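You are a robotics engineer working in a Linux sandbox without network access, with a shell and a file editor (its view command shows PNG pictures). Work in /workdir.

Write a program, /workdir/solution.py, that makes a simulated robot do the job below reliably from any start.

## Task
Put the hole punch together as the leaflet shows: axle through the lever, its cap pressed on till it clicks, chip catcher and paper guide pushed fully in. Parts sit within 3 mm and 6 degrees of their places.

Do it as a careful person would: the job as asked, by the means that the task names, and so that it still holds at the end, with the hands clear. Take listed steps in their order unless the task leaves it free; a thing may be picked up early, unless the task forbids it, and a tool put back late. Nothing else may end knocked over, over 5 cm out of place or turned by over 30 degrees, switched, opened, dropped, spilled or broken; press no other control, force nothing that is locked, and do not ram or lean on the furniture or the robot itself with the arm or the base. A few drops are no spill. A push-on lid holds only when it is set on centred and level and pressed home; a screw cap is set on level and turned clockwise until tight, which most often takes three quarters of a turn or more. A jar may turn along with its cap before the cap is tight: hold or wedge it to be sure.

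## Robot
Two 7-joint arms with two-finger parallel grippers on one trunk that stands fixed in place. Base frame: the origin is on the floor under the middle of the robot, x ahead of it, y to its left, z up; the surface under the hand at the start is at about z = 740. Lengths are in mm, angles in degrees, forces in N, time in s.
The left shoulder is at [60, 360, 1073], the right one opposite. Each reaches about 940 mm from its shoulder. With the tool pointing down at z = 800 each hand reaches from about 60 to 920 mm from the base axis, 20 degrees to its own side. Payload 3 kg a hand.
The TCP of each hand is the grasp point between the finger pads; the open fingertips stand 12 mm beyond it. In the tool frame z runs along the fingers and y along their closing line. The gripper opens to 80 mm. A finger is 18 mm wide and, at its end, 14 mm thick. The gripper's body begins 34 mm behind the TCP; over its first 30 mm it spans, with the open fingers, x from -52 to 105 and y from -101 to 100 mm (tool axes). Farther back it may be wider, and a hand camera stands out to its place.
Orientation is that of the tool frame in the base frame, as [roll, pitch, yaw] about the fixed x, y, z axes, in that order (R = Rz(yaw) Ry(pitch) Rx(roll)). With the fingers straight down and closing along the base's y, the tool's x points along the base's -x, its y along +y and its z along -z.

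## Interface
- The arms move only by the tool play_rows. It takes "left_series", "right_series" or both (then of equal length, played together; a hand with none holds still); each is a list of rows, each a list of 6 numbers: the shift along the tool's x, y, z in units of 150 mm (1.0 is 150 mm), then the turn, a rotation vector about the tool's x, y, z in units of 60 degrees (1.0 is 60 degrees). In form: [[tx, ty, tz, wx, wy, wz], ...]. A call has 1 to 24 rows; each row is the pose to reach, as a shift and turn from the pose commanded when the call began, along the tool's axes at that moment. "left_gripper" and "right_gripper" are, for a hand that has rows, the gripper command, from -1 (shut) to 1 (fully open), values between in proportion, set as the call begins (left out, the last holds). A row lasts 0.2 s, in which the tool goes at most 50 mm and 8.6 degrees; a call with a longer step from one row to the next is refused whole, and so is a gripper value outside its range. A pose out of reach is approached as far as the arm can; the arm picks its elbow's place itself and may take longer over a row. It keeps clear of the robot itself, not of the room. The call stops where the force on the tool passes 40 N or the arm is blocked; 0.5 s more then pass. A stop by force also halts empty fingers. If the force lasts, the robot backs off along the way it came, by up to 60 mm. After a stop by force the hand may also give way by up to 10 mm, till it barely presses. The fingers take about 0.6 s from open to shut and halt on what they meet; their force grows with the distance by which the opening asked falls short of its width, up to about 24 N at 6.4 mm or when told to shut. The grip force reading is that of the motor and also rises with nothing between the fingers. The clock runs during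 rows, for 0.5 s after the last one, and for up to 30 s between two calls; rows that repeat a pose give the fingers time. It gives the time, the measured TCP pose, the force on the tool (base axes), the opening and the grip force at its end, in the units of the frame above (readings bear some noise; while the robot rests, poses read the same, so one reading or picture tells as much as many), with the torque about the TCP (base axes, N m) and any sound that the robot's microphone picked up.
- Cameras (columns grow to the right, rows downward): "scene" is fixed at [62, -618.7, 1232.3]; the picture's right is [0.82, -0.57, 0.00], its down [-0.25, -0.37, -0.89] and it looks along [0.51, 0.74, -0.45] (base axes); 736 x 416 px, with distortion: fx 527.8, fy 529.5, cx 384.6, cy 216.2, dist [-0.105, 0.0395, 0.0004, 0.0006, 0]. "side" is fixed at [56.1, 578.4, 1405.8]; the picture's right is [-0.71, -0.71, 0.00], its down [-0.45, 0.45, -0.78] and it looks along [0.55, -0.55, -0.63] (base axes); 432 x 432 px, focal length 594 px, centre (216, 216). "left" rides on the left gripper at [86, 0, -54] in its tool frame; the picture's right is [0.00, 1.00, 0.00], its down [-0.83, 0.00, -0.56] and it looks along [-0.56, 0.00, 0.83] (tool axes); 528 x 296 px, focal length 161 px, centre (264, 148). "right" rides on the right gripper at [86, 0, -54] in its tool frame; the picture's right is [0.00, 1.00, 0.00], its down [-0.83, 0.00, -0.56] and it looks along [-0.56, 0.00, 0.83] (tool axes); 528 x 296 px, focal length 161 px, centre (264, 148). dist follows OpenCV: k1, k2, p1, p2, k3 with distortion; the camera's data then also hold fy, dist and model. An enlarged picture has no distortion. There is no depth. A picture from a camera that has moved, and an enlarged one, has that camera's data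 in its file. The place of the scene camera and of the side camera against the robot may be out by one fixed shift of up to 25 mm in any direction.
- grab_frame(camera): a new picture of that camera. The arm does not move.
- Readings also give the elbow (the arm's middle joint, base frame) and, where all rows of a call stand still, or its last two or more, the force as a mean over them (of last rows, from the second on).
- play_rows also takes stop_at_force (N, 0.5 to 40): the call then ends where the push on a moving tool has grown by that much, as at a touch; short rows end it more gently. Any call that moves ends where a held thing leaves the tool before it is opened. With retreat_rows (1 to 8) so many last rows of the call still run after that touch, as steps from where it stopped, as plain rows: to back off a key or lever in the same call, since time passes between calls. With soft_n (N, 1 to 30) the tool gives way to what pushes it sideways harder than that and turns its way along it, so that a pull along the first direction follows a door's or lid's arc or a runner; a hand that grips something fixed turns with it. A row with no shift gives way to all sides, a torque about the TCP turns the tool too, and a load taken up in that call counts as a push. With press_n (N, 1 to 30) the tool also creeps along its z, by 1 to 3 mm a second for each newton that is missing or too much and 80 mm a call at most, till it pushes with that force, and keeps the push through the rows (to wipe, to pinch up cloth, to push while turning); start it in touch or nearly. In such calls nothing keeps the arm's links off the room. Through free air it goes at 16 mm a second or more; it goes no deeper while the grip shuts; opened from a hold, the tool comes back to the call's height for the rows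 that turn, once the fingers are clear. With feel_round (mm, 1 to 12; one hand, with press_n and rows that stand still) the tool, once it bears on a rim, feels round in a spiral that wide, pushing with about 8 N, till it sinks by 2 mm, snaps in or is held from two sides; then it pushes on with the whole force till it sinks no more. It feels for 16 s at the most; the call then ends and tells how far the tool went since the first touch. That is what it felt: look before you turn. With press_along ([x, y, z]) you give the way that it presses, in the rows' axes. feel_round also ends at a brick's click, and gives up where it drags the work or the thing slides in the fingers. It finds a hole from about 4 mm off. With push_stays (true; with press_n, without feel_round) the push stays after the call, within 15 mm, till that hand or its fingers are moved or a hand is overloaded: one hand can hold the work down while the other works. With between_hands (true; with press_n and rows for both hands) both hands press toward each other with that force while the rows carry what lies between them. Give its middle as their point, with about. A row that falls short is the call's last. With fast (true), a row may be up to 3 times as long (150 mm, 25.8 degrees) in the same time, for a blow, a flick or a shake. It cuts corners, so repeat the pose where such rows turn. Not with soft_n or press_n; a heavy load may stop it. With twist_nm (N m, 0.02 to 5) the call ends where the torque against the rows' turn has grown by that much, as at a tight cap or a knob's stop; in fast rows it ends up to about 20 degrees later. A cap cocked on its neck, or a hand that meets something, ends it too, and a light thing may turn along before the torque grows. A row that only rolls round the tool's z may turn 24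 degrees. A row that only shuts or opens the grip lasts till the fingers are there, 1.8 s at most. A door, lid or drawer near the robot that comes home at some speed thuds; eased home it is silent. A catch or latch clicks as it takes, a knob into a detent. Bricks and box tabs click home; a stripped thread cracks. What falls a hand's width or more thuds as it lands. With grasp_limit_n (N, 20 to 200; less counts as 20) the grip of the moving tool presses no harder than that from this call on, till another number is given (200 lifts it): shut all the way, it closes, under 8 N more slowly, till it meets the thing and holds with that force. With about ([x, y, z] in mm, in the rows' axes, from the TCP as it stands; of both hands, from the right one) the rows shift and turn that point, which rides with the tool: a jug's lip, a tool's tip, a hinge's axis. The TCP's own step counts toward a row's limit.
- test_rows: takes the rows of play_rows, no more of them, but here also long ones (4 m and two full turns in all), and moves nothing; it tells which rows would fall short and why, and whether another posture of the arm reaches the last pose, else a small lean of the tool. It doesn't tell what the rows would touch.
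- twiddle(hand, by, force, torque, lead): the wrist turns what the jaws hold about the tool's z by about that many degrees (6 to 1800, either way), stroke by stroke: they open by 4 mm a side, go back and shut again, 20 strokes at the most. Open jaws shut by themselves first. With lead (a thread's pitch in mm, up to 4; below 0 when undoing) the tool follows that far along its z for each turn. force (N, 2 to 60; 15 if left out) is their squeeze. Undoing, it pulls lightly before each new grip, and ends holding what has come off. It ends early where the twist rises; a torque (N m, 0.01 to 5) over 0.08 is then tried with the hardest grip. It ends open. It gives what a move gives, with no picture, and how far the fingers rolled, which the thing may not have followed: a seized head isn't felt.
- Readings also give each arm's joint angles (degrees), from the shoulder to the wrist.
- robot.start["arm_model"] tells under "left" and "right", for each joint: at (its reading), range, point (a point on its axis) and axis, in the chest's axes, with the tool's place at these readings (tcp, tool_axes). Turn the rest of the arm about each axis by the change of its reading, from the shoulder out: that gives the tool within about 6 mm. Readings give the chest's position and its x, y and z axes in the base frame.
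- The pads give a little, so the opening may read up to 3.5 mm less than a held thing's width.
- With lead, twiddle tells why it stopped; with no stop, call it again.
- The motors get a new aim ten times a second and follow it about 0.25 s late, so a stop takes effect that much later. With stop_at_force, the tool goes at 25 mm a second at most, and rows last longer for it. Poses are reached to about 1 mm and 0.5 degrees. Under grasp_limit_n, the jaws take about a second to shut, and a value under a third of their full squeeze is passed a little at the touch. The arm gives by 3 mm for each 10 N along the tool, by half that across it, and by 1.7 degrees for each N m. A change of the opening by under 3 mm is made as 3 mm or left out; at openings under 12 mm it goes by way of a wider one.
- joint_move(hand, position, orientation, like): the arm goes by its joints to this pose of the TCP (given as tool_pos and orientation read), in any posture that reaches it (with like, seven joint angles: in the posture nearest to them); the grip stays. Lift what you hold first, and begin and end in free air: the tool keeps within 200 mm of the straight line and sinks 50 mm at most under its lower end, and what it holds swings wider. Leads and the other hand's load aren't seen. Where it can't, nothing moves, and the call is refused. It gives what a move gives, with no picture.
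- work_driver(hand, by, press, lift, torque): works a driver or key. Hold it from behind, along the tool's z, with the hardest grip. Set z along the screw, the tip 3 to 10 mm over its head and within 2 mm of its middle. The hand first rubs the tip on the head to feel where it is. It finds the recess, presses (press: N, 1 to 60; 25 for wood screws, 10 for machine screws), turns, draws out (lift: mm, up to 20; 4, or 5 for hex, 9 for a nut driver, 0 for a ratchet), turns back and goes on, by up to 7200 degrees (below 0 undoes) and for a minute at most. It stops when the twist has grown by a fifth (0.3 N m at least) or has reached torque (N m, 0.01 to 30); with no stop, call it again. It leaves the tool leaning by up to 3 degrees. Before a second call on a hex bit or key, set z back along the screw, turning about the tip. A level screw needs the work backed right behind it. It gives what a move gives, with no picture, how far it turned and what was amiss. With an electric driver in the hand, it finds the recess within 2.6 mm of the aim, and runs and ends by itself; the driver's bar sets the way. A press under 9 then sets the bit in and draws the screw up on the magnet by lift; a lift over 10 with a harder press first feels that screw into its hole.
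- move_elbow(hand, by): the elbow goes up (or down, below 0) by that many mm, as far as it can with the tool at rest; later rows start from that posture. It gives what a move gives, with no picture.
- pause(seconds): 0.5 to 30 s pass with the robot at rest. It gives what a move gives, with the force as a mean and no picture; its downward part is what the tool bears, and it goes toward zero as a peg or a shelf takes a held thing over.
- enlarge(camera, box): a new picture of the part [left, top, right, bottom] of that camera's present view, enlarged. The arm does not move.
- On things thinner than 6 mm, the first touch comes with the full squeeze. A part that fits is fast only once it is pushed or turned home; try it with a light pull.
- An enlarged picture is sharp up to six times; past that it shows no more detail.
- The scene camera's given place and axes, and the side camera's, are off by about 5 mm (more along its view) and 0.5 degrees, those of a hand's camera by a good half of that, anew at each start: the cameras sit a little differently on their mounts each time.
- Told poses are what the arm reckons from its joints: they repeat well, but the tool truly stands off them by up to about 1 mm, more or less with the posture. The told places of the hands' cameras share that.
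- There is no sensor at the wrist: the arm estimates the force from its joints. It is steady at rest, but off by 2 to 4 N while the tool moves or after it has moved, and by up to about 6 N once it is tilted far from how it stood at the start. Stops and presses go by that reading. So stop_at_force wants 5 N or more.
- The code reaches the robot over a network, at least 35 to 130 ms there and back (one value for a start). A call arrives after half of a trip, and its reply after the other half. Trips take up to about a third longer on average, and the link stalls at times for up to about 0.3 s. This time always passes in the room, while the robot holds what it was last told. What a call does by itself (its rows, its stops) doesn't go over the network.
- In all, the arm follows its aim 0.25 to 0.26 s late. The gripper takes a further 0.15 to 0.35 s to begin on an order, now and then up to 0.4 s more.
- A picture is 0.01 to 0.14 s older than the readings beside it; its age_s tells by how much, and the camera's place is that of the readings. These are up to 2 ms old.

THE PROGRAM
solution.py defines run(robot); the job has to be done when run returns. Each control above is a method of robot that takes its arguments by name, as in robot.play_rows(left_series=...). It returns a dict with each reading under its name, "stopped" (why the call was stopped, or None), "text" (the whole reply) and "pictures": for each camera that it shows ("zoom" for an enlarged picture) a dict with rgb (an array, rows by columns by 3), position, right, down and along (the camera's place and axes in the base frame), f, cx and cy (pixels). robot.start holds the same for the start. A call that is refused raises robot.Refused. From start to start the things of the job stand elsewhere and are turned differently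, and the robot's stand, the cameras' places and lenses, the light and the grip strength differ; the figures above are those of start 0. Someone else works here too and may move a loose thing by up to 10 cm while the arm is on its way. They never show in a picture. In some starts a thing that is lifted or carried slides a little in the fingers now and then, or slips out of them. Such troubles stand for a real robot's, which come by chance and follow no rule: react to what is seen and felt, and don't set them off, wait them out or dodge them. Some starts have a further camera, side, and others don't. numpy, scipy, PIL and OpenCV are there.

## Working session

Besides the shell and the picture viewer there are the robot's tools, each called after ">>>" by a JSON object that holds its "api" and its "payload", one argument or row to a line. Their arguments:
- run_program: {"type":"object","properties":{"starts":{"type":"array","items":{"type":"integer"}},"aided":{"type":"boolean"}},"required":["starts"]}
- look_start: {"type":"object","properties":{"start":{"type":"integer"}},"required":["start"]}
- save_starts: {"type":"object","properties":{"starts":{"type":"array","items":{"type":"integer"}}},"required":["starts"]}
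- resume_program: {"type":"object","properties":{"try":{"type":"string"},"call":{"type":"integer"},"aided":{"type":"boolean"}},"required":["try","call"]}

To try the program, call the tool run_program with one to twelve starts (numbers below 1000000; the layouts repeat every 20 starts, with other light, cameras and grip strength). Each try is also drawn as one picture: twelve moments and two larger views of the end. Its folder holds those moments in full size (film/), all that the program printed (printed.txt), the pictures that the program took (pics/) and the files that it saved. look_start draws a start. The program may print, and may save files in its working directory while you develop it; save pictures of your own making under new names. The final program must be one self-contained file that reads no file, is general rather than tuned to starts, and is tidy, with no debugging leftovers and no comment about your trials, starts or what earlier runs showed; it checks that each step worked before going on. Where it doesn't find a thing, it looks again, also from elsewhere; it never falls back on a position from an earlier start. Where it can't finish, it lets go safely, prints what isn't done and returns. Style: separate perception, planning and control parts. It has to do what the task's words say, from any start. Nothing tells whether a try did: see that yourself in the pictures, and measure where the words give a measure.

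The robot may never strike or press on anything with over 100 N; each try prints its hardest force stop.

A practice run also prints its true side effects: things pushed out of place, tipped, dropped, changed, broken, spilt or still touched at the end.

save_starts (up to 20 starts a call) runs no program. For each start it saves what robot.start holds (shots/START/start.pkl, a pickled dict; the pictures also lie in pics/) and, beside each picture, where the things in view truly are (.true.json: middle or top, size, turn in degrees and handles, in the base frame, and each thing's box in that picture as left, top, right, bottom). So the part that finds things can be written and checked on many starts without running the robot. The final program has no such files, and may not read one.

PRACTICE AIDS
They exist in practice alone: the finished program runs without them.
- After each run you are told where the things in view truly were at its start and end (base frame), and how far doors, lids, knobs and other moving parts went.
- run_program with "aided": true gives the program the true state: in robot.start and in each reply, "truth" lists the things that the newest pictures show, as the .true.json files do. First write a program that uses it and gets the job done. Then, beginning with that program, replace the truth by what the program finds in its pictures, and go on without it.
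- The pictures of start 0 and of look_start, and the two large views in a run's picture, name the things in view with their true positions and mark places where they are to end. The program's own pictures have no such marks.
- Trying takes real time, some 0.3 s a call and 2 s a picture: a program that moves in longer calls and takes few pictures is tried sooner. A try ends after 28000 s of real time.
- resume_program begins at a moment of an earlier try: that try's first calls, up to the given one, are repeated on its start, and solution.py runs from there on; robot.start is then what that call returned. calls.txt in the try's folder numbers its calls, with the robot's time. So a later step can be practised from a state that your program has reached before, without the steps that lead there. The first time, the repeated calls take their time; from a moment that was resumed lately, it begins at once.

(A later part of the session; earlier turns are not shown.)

```bash
cd /workdir/dev; cat src/30_kinematics.py src/32_clearance.py src/34_grasps.py src/36_routes.py
```

```text
# ======================================================================================================================
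# Planning: kinematics
# ======================================================================================================================

class Kinematics:
    """One arm's joints, worked for many postures at once."""

    EASY = np.array([0, 10, 0, 110, 0, 60, -45.0])
    PULL = np.array([0.4, 0, 1, 0, 0.6, 0.1, 0.05])
    ARM_BALLS = ((1, 2, 0.5, 75), (1, 2, 1, 75), (3, 4, 0, 75), (3, 4, 0.25, 70), (3, 4, 0.5, 65), (3, 4, 0.75, 65), (3, 4, 1, 70))
    HAND_BALLS = np.array([(0, 0, -215, 65), (0, 0, -140, 52), (-15, 0, -72, 48), (4, 62, -72, 55), (4, -62, -72, 55),
                           (92, 0, -68, 28), (0, 20, -12, 26), (0, -20, -12, 26)], float)

    def __init__(self, start, hand):
        model = start["arm_model"][hand]
        chest = pose(start["chest position"], np.array(start["chest axes"], float).T)
        self.zero = np.array(model["at"], float)
        self.low, self.high = np.array(model["range"], float).T
        self.anchors = apply(chest, model["point"])
        self.axes = unit(np.array(model["axis"], float) @ chest[:3, :3].T)
        self.tool = chest @ pose(model["tcp"], Rotation.from_matrix(np.array(model["tool_axes"], float).T).as_matrix())

    def forward(self, angles):
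        """Tool poses, and the joints' anchor points and axes."""
        turns = np.radians(angles - self.zero)
        rotation, shift = np.tile(np.eye(3), (len(angles), 1, 1)), np.zeros((len(angles), 3))
        anchors, axes = [], []
        for anchor, axis, angle in zip(self.anchors, self.axes, turns.T):
            anchors.append(rotation @ anchor + shift)
            axes.append(rotation @ axis)
            cross = np.cross(np.eye(3), axis)
            rotation = rotation @ (np.eye(3) + np.sin(angle)[:, None, None] * cross
                                   + (1 - np.cos(angle))[:, None, None] * (cross @ cross))
            shift = anchors[-1] - rotation @ anchor
        tools = np.tile(np.eye(4), (len(angles), 1, 1))
        tools[:, :3, :3], tools[:, :3, 3] = rotation, shift
        return tools @ self.tool, np.stack(anchors, axis=1), np.stack(axes, axis=1)

    def balls(self, angles, load=None):
        """The centres (for each posture) and the radii of balls that enclose the arm, the hand and its load."""
        tools, anchors, _ = self.forward(np.atleast_2d(angles))
        links = [anchors[:, a] + share * (anchors[:, b] - anchors[:, a]) for a, b, share, _ in self.ARM_BALLS]
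        hand = self.HAND_BALLS
        if load:
            hand = np.vstack([hand, np.insert(apply(load.pose, load.shape.skin(25.0)), 3, 0, axis=1)])
        centres = hand[:, :3] @ tools[:, :3, :3].transpose(0, 2, 1) + tools[:, None, :3, 3]
        radii = np.r_[[ball[3] for ball in self.ARM_BALLS], hand[:, 3]]
        return np.concatenate([np.stack(links, axis=1), centres], axis=1), radii

    def solve(self, targets, angles, rounds=26):
        """Postures for the target poses, found from the given ones, and whether each reaches its target."""
        angles = np.array(np.broadcast_to(angles, (len(targets), 7)), float)
        low, high = self.low + 4, self.high - 4
        for step in range(rounds + 1):
            tools, anchors, axes = self.forward(angles)
            twist = Rotation.from_matrix(targets[:, :3, :3] @ tools[:, :3, :3].transpose(0, 2, 1)).as_rotvec()
            error = np.hstack([(targets[:, :3, 3] - tools[:, :3, 3]) / 300, twist])
            if step == rounds:
                return angles, np.linalg.norm(error, axis=1) < 0.004
            jacobian = np.concatenate([np.cross(axes, tools[:, None, :3, 3] - anchors) / 300, axes], axis=2)
            crowding = np.maximum(low + 25 - angles, 0) - np.maximum(angles - high + 25, 0)
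            wish = np.radians(0.12 * self.PULL * (self.EASY - angles) + 0.3 * crowding) * (step < rounds - 4)
            freedom = np.clip(np.minimum(angles - low, high - angles) / 8, 0.05, 1)[..., None]
            left = error - np.einsum("nj,njk->nk", wish, jacobian)
            gram = jacobian.transpose(0, 2, 1) @ (jacobian * freedom) + 1e-3 * np.eye(6)
            change = wish + ((jacobian * freedom) @ np.linalg.solve(gram, left[..., None]))[..., 0]
            change *= np.minimum(1, 0.4 / np.maximum(np.abs(change).max(axis=1, keepdims=True), 1e-9))
            angles = np.clip(angles + np.degrees(change), low, high)

    def strain(self, angles):
        """How awkward postures are: near joint limits, stretched out, or with the elbow swung aside."""
        room = np.minimum(angles - self.low, self.high - angles)
        return (np.sum(np.maximum(1 - room / 25, 0) ** 2, axis=1) * 2 + np.maximum(1 - (angles[:, 3] - 27) / 25, 0) ** 2
                + (angles[:, 2] / 70) ** 2 + (angles[:, 4] / 130) ** 2)

    def postures(self, targets):
        """The easiest posture for each target, and its strain (infinite where it is out of reach)."""
        seeds = [self.EASY + (0, 0, 0, 0, bend, 0, roll) for bend, roll in ((0, -70), (0, 70), (90, -80), (-90, 80))]
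        angles, reached = self.solve(np.tile(targets, (len(seeds), 1, 1)), np.repeat(seeds, len(targets), axis=0))
        strain = np.where(reached, self.strain(angles), np.inf).reshape(len(seeds), -1)
        best = strain.argmin(axis=0), np.arange(len(targets))
        return angles.reshape(len(seeds), -1, 7)[best], strain[best]


# ======================================================================================================================
# Planning: clearance
# ======================================================================================================================

STILL = np.zeros((1, 3))


class Terrain:
    """The heights of everything on the table, also widened by several margins."""

    MARGINS = (1, 3, 7, 18)
    SIZE = np.array([1000, 1400])
    FINGER_COSTS = np.array([np.inf, 0.8, 0.25, 0, 0])
    PALM_COSTS = np.array([np.inf, np.inf, 0.8, 0.25, 0])
    PALM = np.vstack([SHAPES["palm"].skin(9.0), SHAPES["camera"].skin(7.0)])

    def __init__(self, scene, without=()):
        self.origin = np.round(scene.board[:2, 3] - self.SIZE / 2)
        self.heights = np.full(self.SIZE, scene.table, np.float32)
        np.maximum.at(self.heights, self.cells(scene.clutter), scene.clutter[:, 2])
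        self.heights = cv2.dilate(self.heights, np.ones((15, 15)))
        for shape, place in scene.surroundings() + scene.solids(without):
            self.add(shape, place @ pose(-6 * X) if shape is SHAPES["leaflet"] else place)
        discs = [cv2.getStructuringElement(cv2.MORPH_ELLIPSE, (2 * margin + 1,) * 2) for margin in self.MARGINS]
        self.widened = np.dstack([cv2.dilate(self.heights, disc) for disc in discs])

    def cells(self, points):
        return tuple(np.moveaxis(np.clip(points[..., :2] - self.origin + 0.5, 0, self.SIZE - 1).astype(int), -1, 0))

    def add(self, shape, place):
        for planes, rings in zip(shape.planes @ inverse(place), shape.rings):
            rows, columns = (slice(c.min(), c.max() + 1) for c in self.cells(apply(place, np.vstack(rings))))
            x, y = np.ogrid[rows, columns]
            a, b, c, d = np.unique(planes, axis=0).T[..., None, None]
            c = np.where(np.abs(c) < 1e-4, 1e-4, c)
            levels = -(a * (x + self.origin[0]) + b * (y + self.origin[1]) + d) / c
            top, bottom = np.where(c > 0, levels, np.inf).min(axis=0), np.where(c < 0, levels, -np.inf).max(axis=0)
            self.heights[rows, columns] = np.maximum(self.heights[rows, columns], np.where(top > bottom, top, 0))

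    def room(self, points, shifts=STILL):
        """For each shift of the points, how many of the margins they keep from everything."""
        near = points[points[:, 2] + shifts[:, 2].min() < self.widened[self.cells(points)][:, -1]]
        moved = near + shifts[:, None]
        return (moved[..., 2:] > self.widened[self.cells(moved)]).all(axis=1).sum(axis=1)

    def hand_costs(self, tool, opening, shifts=STILL):
        """How tight it is for the hand at each shift of a pose; infinite where it would touch."""
        fingers = apply(tool, fingers_shape(round(opening)).skin(5.0))
        return (self.FINGER_COSTS[self.room(fingers - 1.2 * Z, shifts)]
                + self.PALM_COSTS[self.room(apply(tool, self.PALM) - 4 * Z, shifts)])

    def flat_spots(self, radius, near, count):
        """Places with nothing round them within the radius, the nearest to a point first."""
        steps = cv2.morphologyEx(self.heights, cv2.MORPH_GRADIENT, np.ones((3, 3))) > 0.3
        free = cv2.distanceTransform((~steps).astype(np.uint8), cv2.DIST_L2, 5)[::10, ::10]
        spots = np.argwhere(free > radius) * 10 + self.origin
        for _ in range(count):
            spot = spots[np.linalg.norm(spots - near, axis=1).argmin()]
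            yield np.r_[spot, self.heights[self.cells(spot)]]
            spots = spots[np.linalg.norm(spots - spot, axis=1) > 80]


def arm_gaps(arm, angles, other_balls, terrain):
    """For each posture, how far the arm keeps from the other arm's balls and its forearm from the things."""
    (balls, radii), (others, other_radii) = arm.kinematics.balls(angles, arm.load), other_balls
    apart = np.linalg.norm(balls[:, :, None] - others.reshape(-1, 3), axis=3)
    apart -= radii[:, None] + np.tile(other_radii, len(others))
    links = len(Kinematics.ARM_BALLS)
    rims = balls[:, :links, None] + radii[:links, None, None] * np.array([-Z, X - 0.5 * Z, Y - 0.5 * Z, -Y - 0.5 * Z])
    above = rims[..., 2] - terrain.widened[terrain.cells(rims)][..., -1]
    return np.minimum(apart.min(axis=(1, 2)), above.min(axis=(1, 2)))


def reach_costs(arm, tools, terrain, other_balls=None, least_gap=12):
    """How awkward each tool pose is for the arm; the other arm is parked unless its balls are given."""
    angles, strain = arm.kinematics.postures(tools)
    gaps = arm_gaps(arm, angles, other_balls or arm.other.kinematics.balls(arm.other.parked), terrain)
    leans = np.degrees(np.arccos(np.clip(-tools[:, 2, 2], -1, 1)))
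    crowding = np.where(gaps < least_gap, np.inf, 3 * np.maximum(1 - gaps / (least_gap + 70), 0) ** 2)
    return strain + crowding + 0.5 * (leans / 60) ** 2


# ======================================================================================================================
# Planning: grasps and transfers
# ======================================================================================================================

# The lines on which the pads can bear, the best first: a frame at the line's middle whose y is the closing line, the
# line's length, and the part's width there.
GRIPS = {
    "spring": [(pose((10, 0, 0)), 20, 13.7), (pose((10, 0, 0)) @ turn(Z, 90), 10, 20)],
    "pin": [(pose((43.1, 0, 0)), 9.8, 15.7)],
    "lever": [(pose((x, 0, z)) @ turn(Y, -15), 18, width) for x, z, width in ((67, 8.7, 34), (82, 12.6, 34), (116, 22.4, 36.6))],
    "axle": [(pose((140.2, 0, 0)), 14.3, 17.9)],
    "cap": [(pose((8.4, 0, 0)), 16.8, 17.8)],
    "catcher": [(pose((123, 0, 14)), 15.8, 30.4)],
    "guide": [(pose((137.4, 0, 15)), 12.8, 21.4)],
}
SLACK = 11.0


class Seat:
    """Where a part belongs on the frame, and how it gets there.

    It is lined up at each of the `stages`, distances from home of which the first two leave it clear of the frame, and
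    may be let go as far as `short` from home. `brace` is where the other hand's fingertips hold the frame against the
    push, and their opening.
    """

    def __init__(self, place, way, stages, hands=("left", "right"), short=0.0, brace=None, span=0.0):
        self.pose, self.way, self.stages, self.hands = place, way, stages, hands
        self.short, self.brace, self.span = short, brace, span

    def mouth(self, side):
        """Where the part enters the frame; of a seat that spans the frame, the end on this side."""
        return self.before(self.stages[1])[:3, 3] + side * self.span * (Y - Z / 3)

    def before(self, distance):
        return shifted(self.pose, -distance * self.way)


SEATS = {
    "spring": [Seat(pose((15, y, 44.6)) @ UPRIGHT, -Z, (20, 8)) for y in (-40, 40)],
    "pin": [Seat(pose((15, y, 26.2)) @ UPRIGHT, -Z, (55, 43, 23)) for y in (-40, 40)],
    "lever": [Seat(pose((57, 0, 79.1)) @ turn(Z, 180), -Z, (44, 32, 11), span=50)],
    "axle": [Seat(pose((57, 72, 79.1)) @ turn(Z, -90), Y, (150, 138, 117), ("right",), 0, ((57, 61, 79), 18))],
    "cap": [Seat(pose((57, 61.5, 79.1)) @ turn(Z, 90), -Y, (27, 15), ("left",), 0, ((57, -75.3, 79), 0))],
    "catcher": [Seat(pose((15, 54.2, 4.4)) @ turn(Z, -90), Y, (132, 120, 101), ("right",), 45, ((6, 61, 15), 16))],
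    "guide": [Seat(pose((-43.4, -60, 4.4)) @ turn(Z, 90), -Y, (138, 126, 107), ("left",), 0, ((-45, -61, 15), 16))],
}


class Grasps:
    """Grasps of a part that differ only by a shift: a tool pose in the part's frame, the shifts, and their costs.

    The shallow ones pinch a small round part above its middle, which does for getting it out of a tight place.
    """

    SHIFTS = np.array([(x, 0, z) for x in range(-6, 11, 2) for z in range(16)], float)
    SHALLOW = SHIFTS[:, 2] > 10

    def __init__(self, kind, rank, angle, yaw):
        line, length, self.width = GRIPS[kind][rank]
        self.tool = line @ turn(Y, angle) @ hand_pose((0, 0, 0), yaw)
        self.shifts = self.SHIFTS * (1, 1, 1 if abs(angle) <= 90 else -1) @ line[:3, :3].T
        back, shifts = inverse(self.tool), (self.shifts @ self.tool[:3, :3])[:, None]
        contact = apply(back @ line, np.outer(np.linspace(-0.5, 0.5, 21) * length, X)) - shifts
        inset = np.min([9 - np.abs(contact[..., 0]), 12 - contact[..., 2], contact[..., 2] + 7], axis=0)
        bearing = np.clip(inset / 4, 0, 1).mean(axis=1) * length
        self.costs = np.where(bearing > 2.5, 8 / np.maximum(bearing, 1), np.inf) - 0.01 * inset.max(axis=1) + 0.6 * rank
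        pinches = self.costs[self.SHIFTS[:, 2] == 8][:, None] + 4 + np.arange(5)
        self.costs[self.SHALLOW] = pinches.ravel() if kind in SMALL and abs(angle) < 15 else np.inf
        skin = apply(back, SHAPES[kind].skin(7.0))
        for shape, margin in ((fingers_shape(round(self.width + 6)), 1), (SHAPES["palm"], 4), (SHAPES["camera"], 4)):
            near = skin[shape.distance(skin) < 20]
            if len(near):
                self.costs[shape.distance((near - shifts).reshape(-1, 3)).reshape(len(shifts), -1).min(axis=1) < margin] = np.inf


@functools.cache
def grasps_of(kind):
    angles = np.arange(-90, 91, 11.25) if kind in ROUND else np.arange(-180, 180, 15)
    families = [Grasps(kind, rank, angle, yaw) for rank in range(len(GRIPS[kind])) for angle in angles for yaw in (0, 180)]
    return [family for family in families if np.isfinite(family.costs).any()]


def equivalents(kind, place):
    """The poses in which a part would look the same."""
    places = [levelled(kind, place) @ turn(X, spin) for spin in range(0, 360, 18)] if kind in ROUND else [place]
    return places + [p @ pose((20, 0, 0)) @ turn(Z, 180) for p in places] * (kind == "spring")


def rate_holds(arm, terrain, kind, places, approach=STILL):
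    """For every grasp, the cost of holding the part at the best of these places, and which place that is.

    The hand also has to fit at the places moved by each shift of the approach.
    """
    families = grasps_of(kind)
    table = np.full((len(places), len(families), len(Grasps.SHIFTS)), np.inf)
    least = np.full(len(families), np.inf)
    tools = np.array(places)[:, None] @ np.array([family.tool for family in families])
    chosen = np.argwhere((tools[..., 2, 2] < -0.35) & (np.abs(tools[..., 2, 1]) < 0.4))
    if len(chosen):
        candidates = tools[tuple(chosen.T)]
        costs = reach_costs(arm, candidates, terrain) + 2 * np.abs(candidates[:, 2, 1])
        for (i, j), cost in zip(chosen[costs.argsort()], np.sort(costs)):
            if cost < least[j] + 0.1:
                usable = np.isfinite(families[j].costs)
                shifts = families[j].shifts[usable] @ places[i][:3, :3].T
                table[i, j, usable] = cost + np.max([terrain.hand_costs(
                    shifted(tools[i, j], back), families[j].width + SLACK, shifts) for back in approach], axis=0)
                least[j] = table[:, j].min()
    return table.min(axis=0), table.argmin(axis=0)


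class Transfer:
    """An arm's best way of taking a part from one of its equivalent poses to one of several others."""

    def __init__(self, arm, kind, origins, goals, takes, gives):
        families = grasps_of(kind)
        costs = np.array([family.costs for family in families]) + takes[0] + gives[0]
        best = np.unravel_index(costs.argmin(), costs.shape)
        family = families[best[0]]
        self.arm, self.cost, self.width = arm, costs[best], family.width
        self.seat, self.short = None, 0.0
        self.grasp = shifted(family.tool, family.shifts[best[1]])
        self.origin, self.goal = origins[takes[1][best]], goals[gives[1][best]]


def resting_poses(scene, terrain, kind):
    """Free places at which a part can be put down to be gripped anew."""
    shape = SHAPES[kind]
    postures = [turn(Z, heading) for heading in range(0, 360, 45)] + [UPRIGHT] * (kind in ("spring", "cap"))
    for spot in terrain.flat_spots(shape.extent + 30, scene.board[:2, 3] * (1, 0.5) - (130, 0), 3):
        for posture in postures:
            yield scene.settle(kind, pose(spot) @ posture @ pose(-shape.middle), 10 * (kind in ("pin", "axle", "lever")))


def plan_transfer(scene, arms, thing, seats):
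    """How to take a part to a free seat, or else to a place from which it can go there next."""
    kind, terrain = thing.kind, Terrain(scene, [thing])
    origins = equivalents(kind, thing.pose)
    takes = {arm: rate_holds(arm, terrain, kind, origins) for arm in arms}
    endings = []
    for seat, arm in itertools.product(seats, arms):
        for short in {seat.short, seat.short / 2, 0} if arm.hand in seat.hands else ():
            goals = equivalents(kind, scene.frame @ seat.before(short))
            approach = np.outer(np.arange(0, seat.stages[0] - short + 15, 16), -scene.frame[:3, :3] @ seat.way)
            costs, which = rate_holds(arm, terrain, kind, goals, approach if seat.brace else STILL)
            endings.append((arm, goals, (np.where(Grasps.SHALLOW, np.inf, costs + short / 100), which), seat, short))

    def onward(places, holds):
        plans = [Transfer(arm, kind, places, goals, holds[arm], gives) for arm, goals, gives, _, _ in endings]
        for plan, ending in zip(plans, endings):
            plan.seat, plan.short = ending[3:]
        return min(plans, key=lambda plan: plan.cost)

    best = onward(origins, takes)
    least = best.cost - 2.5
    for place in resting_poses(scene, terrain, kind) if best.cost > 5 else ():
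        places = equivalents(kind, place)
        holds = {arm: rate_holds(arm, terrain, kind, places) for arm in arms}
        first = min((Transfer(arm, kind, origins, places, takes[arm], holds[arm]) for arm in arms), key=lambda plan: plan.cost)
        cost = 0.5 * first.cost + onward(places, holds).cost
        if cost < least:
            best, least = first, cost
    return best if np.isfinite(best.cost) else None


def plan_rest(scene, arm, kind, origin):
    """The tool pose at which an arm can best put down what it holds: at a free place, or where it came from."""
    terrain = Terrain(scene)
    places = [alike for place in (origin, *resting_poses(scene, terrain, kind)) for alike in equivalents(kind, place)]
    tools = np.array(places) @ inverse(arm.load.pose)
    tools = tools[tools[:, 2, 2] < min(-0.35, tools[:, 2, 2].min() + 0.1)]
    costs = reach_costs(arm, tools, terrain) + 2 * np.abs(tools[:, 2, 1])
    costs += np.minimum([terrain.hand_costs(tool, arm.opening + SLACK)[0] for tool in tools], 10)
    return tools[costs.argmin()]


def tool_for(kind, grip, goal, tool):
    """The tool pose that brings a part, held at `grip`, to a goal; a round part spins as little as can be from `tool`."""
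    if kind in ROUND:
        held = tool @ grip
        swing = turn(np.cross(held[:3, 0], goal[:3, 0]), angle_between(held[:3, 0], goal[:3, 0]))
        goal = pose(goal[:3, 3], swing[:3, :3] @ held[:3, :3])
    return goal @ inverse(grip)


# ======================================================================================================================
# Planning: viewpoints, pushes and routes
# ======================================================================================================================

WRIST = np.array([0, 0, -215, 1.0])


def plan_views(arm, terrain, focus, subjects, blockers, taken, distances):
    """The tool poses from which the arm's camera sees the subjects from a new direction, the best first.

    A subject is a shape, its pose, and how far beyond its edge nearest to the focus the others count. `taken` are
    earlier camera places.
    """
    tools = []
    for yaw, elevation, distance in itertools.product(range(0, 360, 20), (20, 35, 50, 65, 82), distances):
        tool = hand_pose((0, 0, 0), yaw, 48 - elevation)
        tools.append(shifted(tool, focus - apply(tool @ MOUNT, distance * unit((0, -0.14, 1)))))
    tools = np.array(tools)
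    wrists, other_wrist = tools[:, :3] @ WRIST, arm.other.tool[:3] @ WRIST
    crossing = np.maximum(1 - arm.side * (wrists[:, 1] - other_wrist[1]) / 200, 0)
    costs = 0.6 * reach_costs(arm, tools, terrain, arm.other.balls(), 35) + crossing ** 2
    for i in np.flatnonzero(np.isfinite(costs)):
        eye = apply(tools[i], MOUNT[:3, 3])
        costs[i] += terrain.hand_costs(shifted(tools[i], -15 * Z), arm.opening)[0]
        costs[i] += 0.6 * np.log(np.linalg.norm(eye - focus))
        for old in taken:
            costs[i] -= 0.8 * np.log(0.1 + np.sin(np.radians(angle_between(eye - focus, old - focus))) ** 2)
        for subject in subjects if np.isfinite(costs[i]) else ():
            costs[i] -= np.log(0.01 + visibility(eye, focus, blockers, *subject))
    return tools[costs.argsort()[:np.isfinite(costs).sum()]]


def visibility(eye, focus, blockers, shape, place, radius):
    """The share of a shape's edges near the focus that is seen from the eye."""
    apart = np.linalg.norm(apply(place, shape.points) - focus, axis=1)
    near = np.flatnonzero(apart < apart.min() + radius)
    near, local = near[::len(near) // 90 + 1], apply(inverse(place), eye)
    points = shape.edge_points(local, near)
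    seen = ~shape.hides(points, local) & ~hidden(apply(place, points), eye, blockers, shape)
    return np.mean(seen * np.linalg.norm(np.cross(shape.tangents[near], unit(points - local)), axis=1))


def plan_touch(arm, terrain, point, direction, opening, other_balls):
    """The tool pose whose fingertips bear on a point of an upright face, pushing along a level direction."""
    heading = np.degrees(np.arctan2(direction[1], direction[0]))
    tools = []
    for tilt, side, rise in itertools.product((20, 30, 40, 50, 60), (1, -1), (0, 3)):
        tool = hand_pose((0, 0, 0), heading + 90 - 90 * side, side * tilt)
        tools.append(shifted(tool, point + rise * Z - apply(tool, (-9 * side, 0, 12))))
    costs = reach_costs(arm, np.array(tools), terrain, other_balls) + np.tile([0, 0.3], len(tools) // 2)
    costs += [terrain.hand_costs(shifted(tool, -4 * direction), opening)[0] for tool in tools]
    return tools[costs.argmin()] if np.isfinite(costs.min()) else None


def plan_route(arm, terrain, target, margin=25):
    """Poses that lead to the target: up, across at the least height that is clear, and down; None if there are none.

    The way keeps the margin from the other arm, or as much as its ends do, if need be by a bend to the arm's side.
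    """
    goal = arm.kinematics.postures(target[None])[0][0]
    margin = min(margin, arm_gaps(arm, np.array([arm.angles, goal]), arm.other.balls(), terrain).min() - 3)
    (lean, yaw), (last_lean, last_yaw) = lean_and_yaw(arm.tool), lean_and_yaw(target)
    swung = [lean_and_yaw(tool)[1] for tool in arm.kinematics.forward(np.linspace(arm.angles, goal, 12))[0]]
    last_yaw += 360 * round((np.unwrap([yaw] + swung, period=360)[-1] - last_yaw) / 360)
    start, end = arm.tool[:3, 3], target[:3, 3]
    outline = [terrain.PALM, fingers_shape(round(arm.opening)).skin(5.0)]
    outline = np.vstack(outline + ([apply(arm.load.pose, arm.load.shape.skin(7.0))] if arm.load else []))
    heights = np.arange(min(start[2], end[2]), 1250, 20)
    for bend, height in sorted(itertools.product((0, 70, 160), heights), key=sum):
        first, last = (np.r_[point[:2], max(point[2], height)] for point in (start, end))
        steps = max((np.linalg.norm(end - start) + np.pi * bend) / (34 if arm.load else 45),
                    (abs(last_yaw - yaw) + np.linalg.norm(last_lean - lean)) / 7)
        way = [pose(first + t * (last - first) + np.sin(np.pi * t) * bend * arm.side * Y)
               @ nudge(np.r_[0, 0, 0, lean + t * (last_lean - lean)]) @ hand_pose((0, 0, 0), yaw + t * (last_yaw - yaw))
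               for t in np.linspace(0, 1, int(steps) + 2)]
        if any(terrain.room(apply(tool, outline) - 10 * Z)[0] < len(terrain.MARGINS) for tool in way):
            continue
        poses = between(arm.tool, way[0], 30) + way[1:] + between(way[-1], target, 30)
        angles, reached = arm.kinematics.solve(np.array(poses), np.linspace(arm.angles, goal, len(poses)), 25)
        if reached.mean() > 0.85 and arm_gaps(arm, angles, arm.other.balls(), terrain).min() > margin:
            return poses
    return None
```

```bash
cd /workdir/dev; cat src/40_arm.py src/50_cell.py
```

```text
# ======================================================================================================================
# Control: one arm
# ======================================================================================================================

class Setback(Exception):
    """Something did not go as planned."""


class Arm:
    """An arm with its gripper and camera; `load` is the body that it holds, `way_out` the pose by which it leaves."""

    def __init__(self, robot, hand):
        self.robot, self.hand = robot, hand
        self.side = 1 if hand == "left" else -1
        self.kinematics = Kinematics(robot.start, hand)
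        self.home = hand_pose((430, self.side * 440, 1100), -self.side * 25, -15)
        self.parked = self.kinematics.postures(self.home[None])[0][0]
        self.mount, self.station = MOUNT, object()
        self.load = self.way_out = self.other = None
        self.read(robot.start)

    def read(self, reply):
        rotation = Rotation.from_euler("xyz", reply[self.hand + "_orientation"], degrees=True).as_matrix()
        self.tool = pose(reply[self.hand + "_tool_pos"], rotation)
        self.angles = np.array(reply[self.hand + "_joint angles"], float)
        self.opening = reply[self.hand + "_gripper_width"]
        self.force = np.array(reply[self.hand + "_force"], float)

    def call(self, control, **arguments):
        """Runs one of the robot's controls; returns why it was stopped, if it was."""
        try:
            self.reply = control(**arguments)
        except self.robot.Refused as refusal:
            raise Setback(f"a move was refused: {refusal}") from refusal
        for arm in (self, self.other):
            arm.read(self.reply)
        return self.reply["stopped"]

    def play(self, poses, **options):
        for first in range(0, len(poses), 24):
            rows = [(as_six(inverse(self.tool) @ p) / np.repeat([150, 60], 3)).tolist() for p in poses[first:first + 24]]
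            stopped = self.call(self.robot.play_rows, **{self.hand + "_series": rows}, **options)
            if stopped:
                return stopped
        return None

    def line(self, target, step=30.0, **options):
        return self.play(between(self.tool, target, step, step / 4) + [target], **options)

    def shift(self, offset, step=30.0, **options):
        return self.line(shifted(self.tool, offset), step, **options)

    def reach(self, target, step=10.0, **options):
        """Moves straight to a pose nearby and takes up what is left of the way."""
        stopped = self.line(target, step, **options)
        for _ in range(2):
            distance, angle = gap(self.tool, target)
            if not stopped and distance + 2 * angle > 0.6:
                stopped = self.line(target, step, **options)
        return stopped

    def withdraw(self):
        """Backs out of a tight place, if it is in one."""
        way_out, self.way_out = self.way_out, None
        if way_out is not None:
            self.line(way_out, 8)

    def straighten(self):
        """At home, takes up the usual posture again."""
        angles = Rotation.from_matrix(self.home[:3, :3]).as_euler("xyz", degrees=True)
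        self.call(self.robot.joint_move, hand=self.hand, position=self.home[:3, 3].tolist(),
                  orientation=angles.tolist(), like=self.parked.tolist())

    def jaws(self, opening):
        self.play([self.tool] * 3, **{self.hand + "_gripper": float(np.clip(opening / 40 - 1, -1, 1))})

    def balls(self):
        return self.kinematics.balls(self.angles, self.load)

    def solids(self):
        """The hand's shapes and poses, with its load."""
        opening = round(self.opening)
        return [(fingers_shape(opening), self.tool), (SHAPES["palm"], self.tool)] + (
            [(self.load.shape, self.tool @ self.load.pose)] if self.load else [])

    def enlargement(self, centre, zoom):
        half = np.round(WIDE_SIZE / zoom / 2)
        centre = np.round(np.clip(centre, half, WIDE_SIZE - half))
        box = [int(v) for v in np.r_[centre - half, centre + half]]
        return self.robot.enlarge(camera=self.hand, box=box)["pictures"]["zoom"]

    def mosaic(self, rows):
        """One sharp picture from a pair of enlargements at each of these rows of the camera's view."""
        return stitch([self.enlargement((column, row), 4) for row in rows for column in (204, 324)])

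    def framing(self, points):
        """The middle and the zoom of the largest enlargement that shows these points."""
        local = apply(inverse(self.tool @ self.mount), points)
        pixels = np.clip(WIDE_SIZE / 2 + WIDE_FOCAL * local[:, :2] / np.maximum(local[:, 2:], 20), 0, WIDE_SIZE)
        zoom = np.min(WIDE_SIZE / (np.ptp(pixels, axis=0) + 4))
        return (pixels.min(axis=0) + pixels.max(axis=0)) / 2, np.clip(zoom, 1.2, 6)

    def view(self, picture, blockers=()):
        tools = {arm.hand: arm.tool for arm in (self, self.other)}
        blockers = list(blockers) + self.solids() + self.other.solids() + [(SHAPES["camera"], self.other.tool)]
        return View(picture, self.tool @ self.mount, tools, self.station, blockers)

    def wide_view(self):
        return self.view(self.robot.grab_frame(camera=self.hand)["pictures"][self.hand])

    def calibrate(self):
        """Finds the camera's true pose on the tool from pictures of the fingers."""
        shots = []
        for opening, zoom in ((14, 4.0), (80, 2.3)):
            self.jaws(opening)
            self.play([self.tool] * 3)
            shots.append((View(self.enlargement((264, 218), zoom), np.eye(4)), self.opening))
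        self.mount = fit_mount(shots)


# ======================================================================================================================
# Control: both arms at the table
# ======================================================================================================================

def cube(centres, half):
    """The corners of a box round each of the points."""
    return (np.reshape(centres, (-1, 1, 3)) + half * np.array(list(itertools.product((-1, 1), repeat=3)))).reshape(-1, 3)


class Cell:
    """The two arms and what is known of the table; moves among the things and looks at them."""

    def __init__(self, robot):
        self.arms = left, right = Arm(robot, "left"), Arm(robot, "right")
        left.other, right.other = right, left
        self.scene = Scene()

    def travel(self, arm, target, terrain=None, tolerance=3):
        """Takes a hand to a pose, over whatever is in the way; failing that, from a fresh start at its home."""
        terrain = terrain or Terrain(self.scene)
        arm.withdraw()
        for attempt in range(2):
            if attempt:
                self.park(arm, terrain)
            poses = plan_route(arm, terrain, target)
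            if poses:
                self.follow(arm, poses)
                if max(gap(arm.tool, target)) < tolerance:
                    return
        raise Setback("the arm does not get there")

    @staticmethod
    def follow(arm, poses, **options):
        arm.station = object()
        stopped = arm.play(poses + poses[-1:] * 2, **options)
        if stopped:
            raise Setback(f"a move was stopped: {stopped}")

    def park(self, arm, terrain=None, yielding=False):
        """Takes a hand home; the other one makes way first if it must and is free to."""
        arm.withdraw()
        if gap(arm.tool, arm.home)[0] > 10:
            terrain, other = terrain or Terrain(self.scene), arm.other
            poses = plan_route(arm, terrain, arm.home)
            if poses is None and not (yielding or other.load or other.way_out is not None):
                self.park(other, terrain, True)
                poses = plan_route(arm, terrain, arm.home)
            if poses:
                self.follow(arm, poses)
            else:
                above = shifted(arm.tool, max(950 - arm.tool[2, 3], 0) * Z)
                poses = plan_route(arm, terrain, arm.home, 5) or between(arm.tool, above, 30) + between(above, arm.home)
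                self.follow(arm, poses, stop_at_force=12)
        if np.abs(arm.angles - arm.parked).max() > 40:
            arm.straighten()

    def nearer_arm(self, point):
        """The arm on the point's side, with the other one out of its way."""
        arm = self.arms[0 if point[1] > 0.6 * self.scene.board[1, 3] else 1]
        self.park(arm.other)
        return arm

    def picture(self, arm, points):
        return arm.view(arm.enlargement(*arm.framing(points)), self.scene.solids())

    def viewpoints(self, arm, terrain, focus, subjects, distance, eyes=()):
        """Tool poses from which a camera sees the subjects well, at the distance or farther off; the best first."""
        other = arm.other
        _, joints, _ = other.kinematics.forward(other.angles[None])
        forearm = Shape()
        forearm.round(joints[0, 3], joints[0, 4], 65, edges=False)
        blockers = self.scene.solids() + other.solids() + [(SHAPES["camera"], other.tool), (forearm.finish(), np.eye(4))]
        tools = plan_views(arm, terrain, focus, subjects, blockers, eyes, distance + np.array([0, 55, 120]))
        if not len(tools):
            raise Setback("there is no place to look from")
        return tools

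    def face(self, arm, terrain, tools):
        """Takes a hand near enough to the first of the viewpoints that it can get to."""
        arm.withdraw()
        for tool in tools[:6]:
            poses = plan_route(arm, terrain, tool)
            if poses:
                self.follow(arm, poses)
                distance, angle = gap(arm.tool, tool)
                if distance < 40 and angle < 20:
                    return
                self.park(arm, terrain)
        self.travel(arm, tools[0], terrain, 40)

    def tour(self, arm, focus, subjects, distance, eyes=()):
        """Stops at two viewpoints on different sides of the subjects, the better one last."""
        terrain = Terrain(self.scene)
        best = self.viewpoints(arm, terrain, focus, subjects, distance, eyes)
        second = self.viewpoints(arm, terrain, focus, subjects, distance, [*eyes, apply(best[0], MOUNT[:3, 3])])
        for tools in (second, best):
            self.face(arm, terrain, tools)
            yield

    def two_views(self, arm, focus, subjects, zone, distance):
        return [self.picture(arm, zone) for _ in self.tour(arm, focus, subjects, distance)][::-1]

    def get_bearings(self):
        """Calibrates the cameras and finds the frame roughly."""
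        for arm in self.arms:
            arm.shift(max(1100 - arm.tool[2, 3], 0) * Z)
            self.follow(arm, between(arm.tool, hand_pose((560, arm.side * 260, 1130), 0, -21)))
            arm.calibrate()
        for x in (560, 400, 700):
            for arm in self.arms:
                self.follow(arm, between(arm.tool, hand_pose((x, arm.side * 260, 1130), 0, -21)))
            spot = blue_spot([arm.wide_view() for arm in self.arms], TABLE_HEIGHT + BOARD_THICKNESS)
            if spot is not None:
                return spot
        raise Setback("the frame is not to be seen")

    def survey(self):
        """Finds the frame and all loose parts from above, and the first time also what stands about them."""
        scene, first = self.scene, self.scene.board is None
        centre = self.get_bearings() - 50 * X if first else scene.board[:3, 3] - 20 * X
        for arm in sorted(self.arms, key=lambda arm: arm.side * (arm.tool[1, 3] - centre[1])):
            target = hand_pose(centre + (0, arm.side * 170, 380), 0, -21)
            if first:
                self.follow(arm, between(arm.tool, target))
            else:
                self.travel(arm, target, tolerance=20)
            arm.jaws(80)
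        wides = [arm.wide_view() for arm in self.arms]
        views = [arm.view(arm.mosaic((37, 100, 163))) for arm in self.arms]
        spot = blue_spot(wides, centre[2])
        frame = None if spot is None else find_frame(views, spot, [thing for thing in scene.things if thing.seat])
        if frame is None:
            raise Setback("the frame is not to be seen")
        if first:
            scene.board = find_board(views, frame)
            scene.leaflet, scene.clutter = find_leaflet(scene, wides), find_clutter(scene, wides)
        scene.move_frame(frame)
        find_parts(scene, views)

    def search_at(self, spot, kind):
        """Looks for a kind of part round a spot, from close by."""
        arm, terrain = self.nearer_arm(spot), Terrain(self.scene)
        try:
            self.face(arm, terrain, self.viewpoints(arm, terrain, spot, [(SHAPES["patch"], pose(spot), np.inf)], 250))
        except Setback:
            return
        view = arm.view(arm.mosaic((94, 157)), self.scene.solids())
        add_parts(self.scene, kind, [top_view(self.scene, view, spot - 150, spot + 150, spot[2] + 6)], 0.25)

    def inspect(self, thing):
        """Looks at a loose part from two sides; tells whether it is there, and corrects its pose."""
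        zone = cube(apply(thing.pose, thing.shape.corners), 10)
        subjects = [(thing.shape, thing.pose, np.inf)]
        views = self.two_views(self.nearer_arm(thing.middle), thing.middle, subjects, zone, 155 + thing.shape.extent)
        found = recognise(self.scene, thing, views)
        thing.pose, thing.share = self.scene.snap(thing.kind, found.pose), found.share
        return found.share > 0.3

    def locate(self, kind):
        """A loose part of this kind, seen from close by; looks farther afield until there is one."""
        scene = self.scene
        looks = [self.survey] + [functools.partial(self.search_at, spot, kind) for spot in hiding_places(scene)]
        for look in looks + [scene.mistakes.clear]:
            while scene.loose(kind):
                thing = scene.loose(kind)[0]
                if self.inspect(thing):
                    return thing
                scene.things.remove(thing)
                scene.mistakes.append(thing)
            look()
        raise Setback(f"no {kind} is to be found")
```

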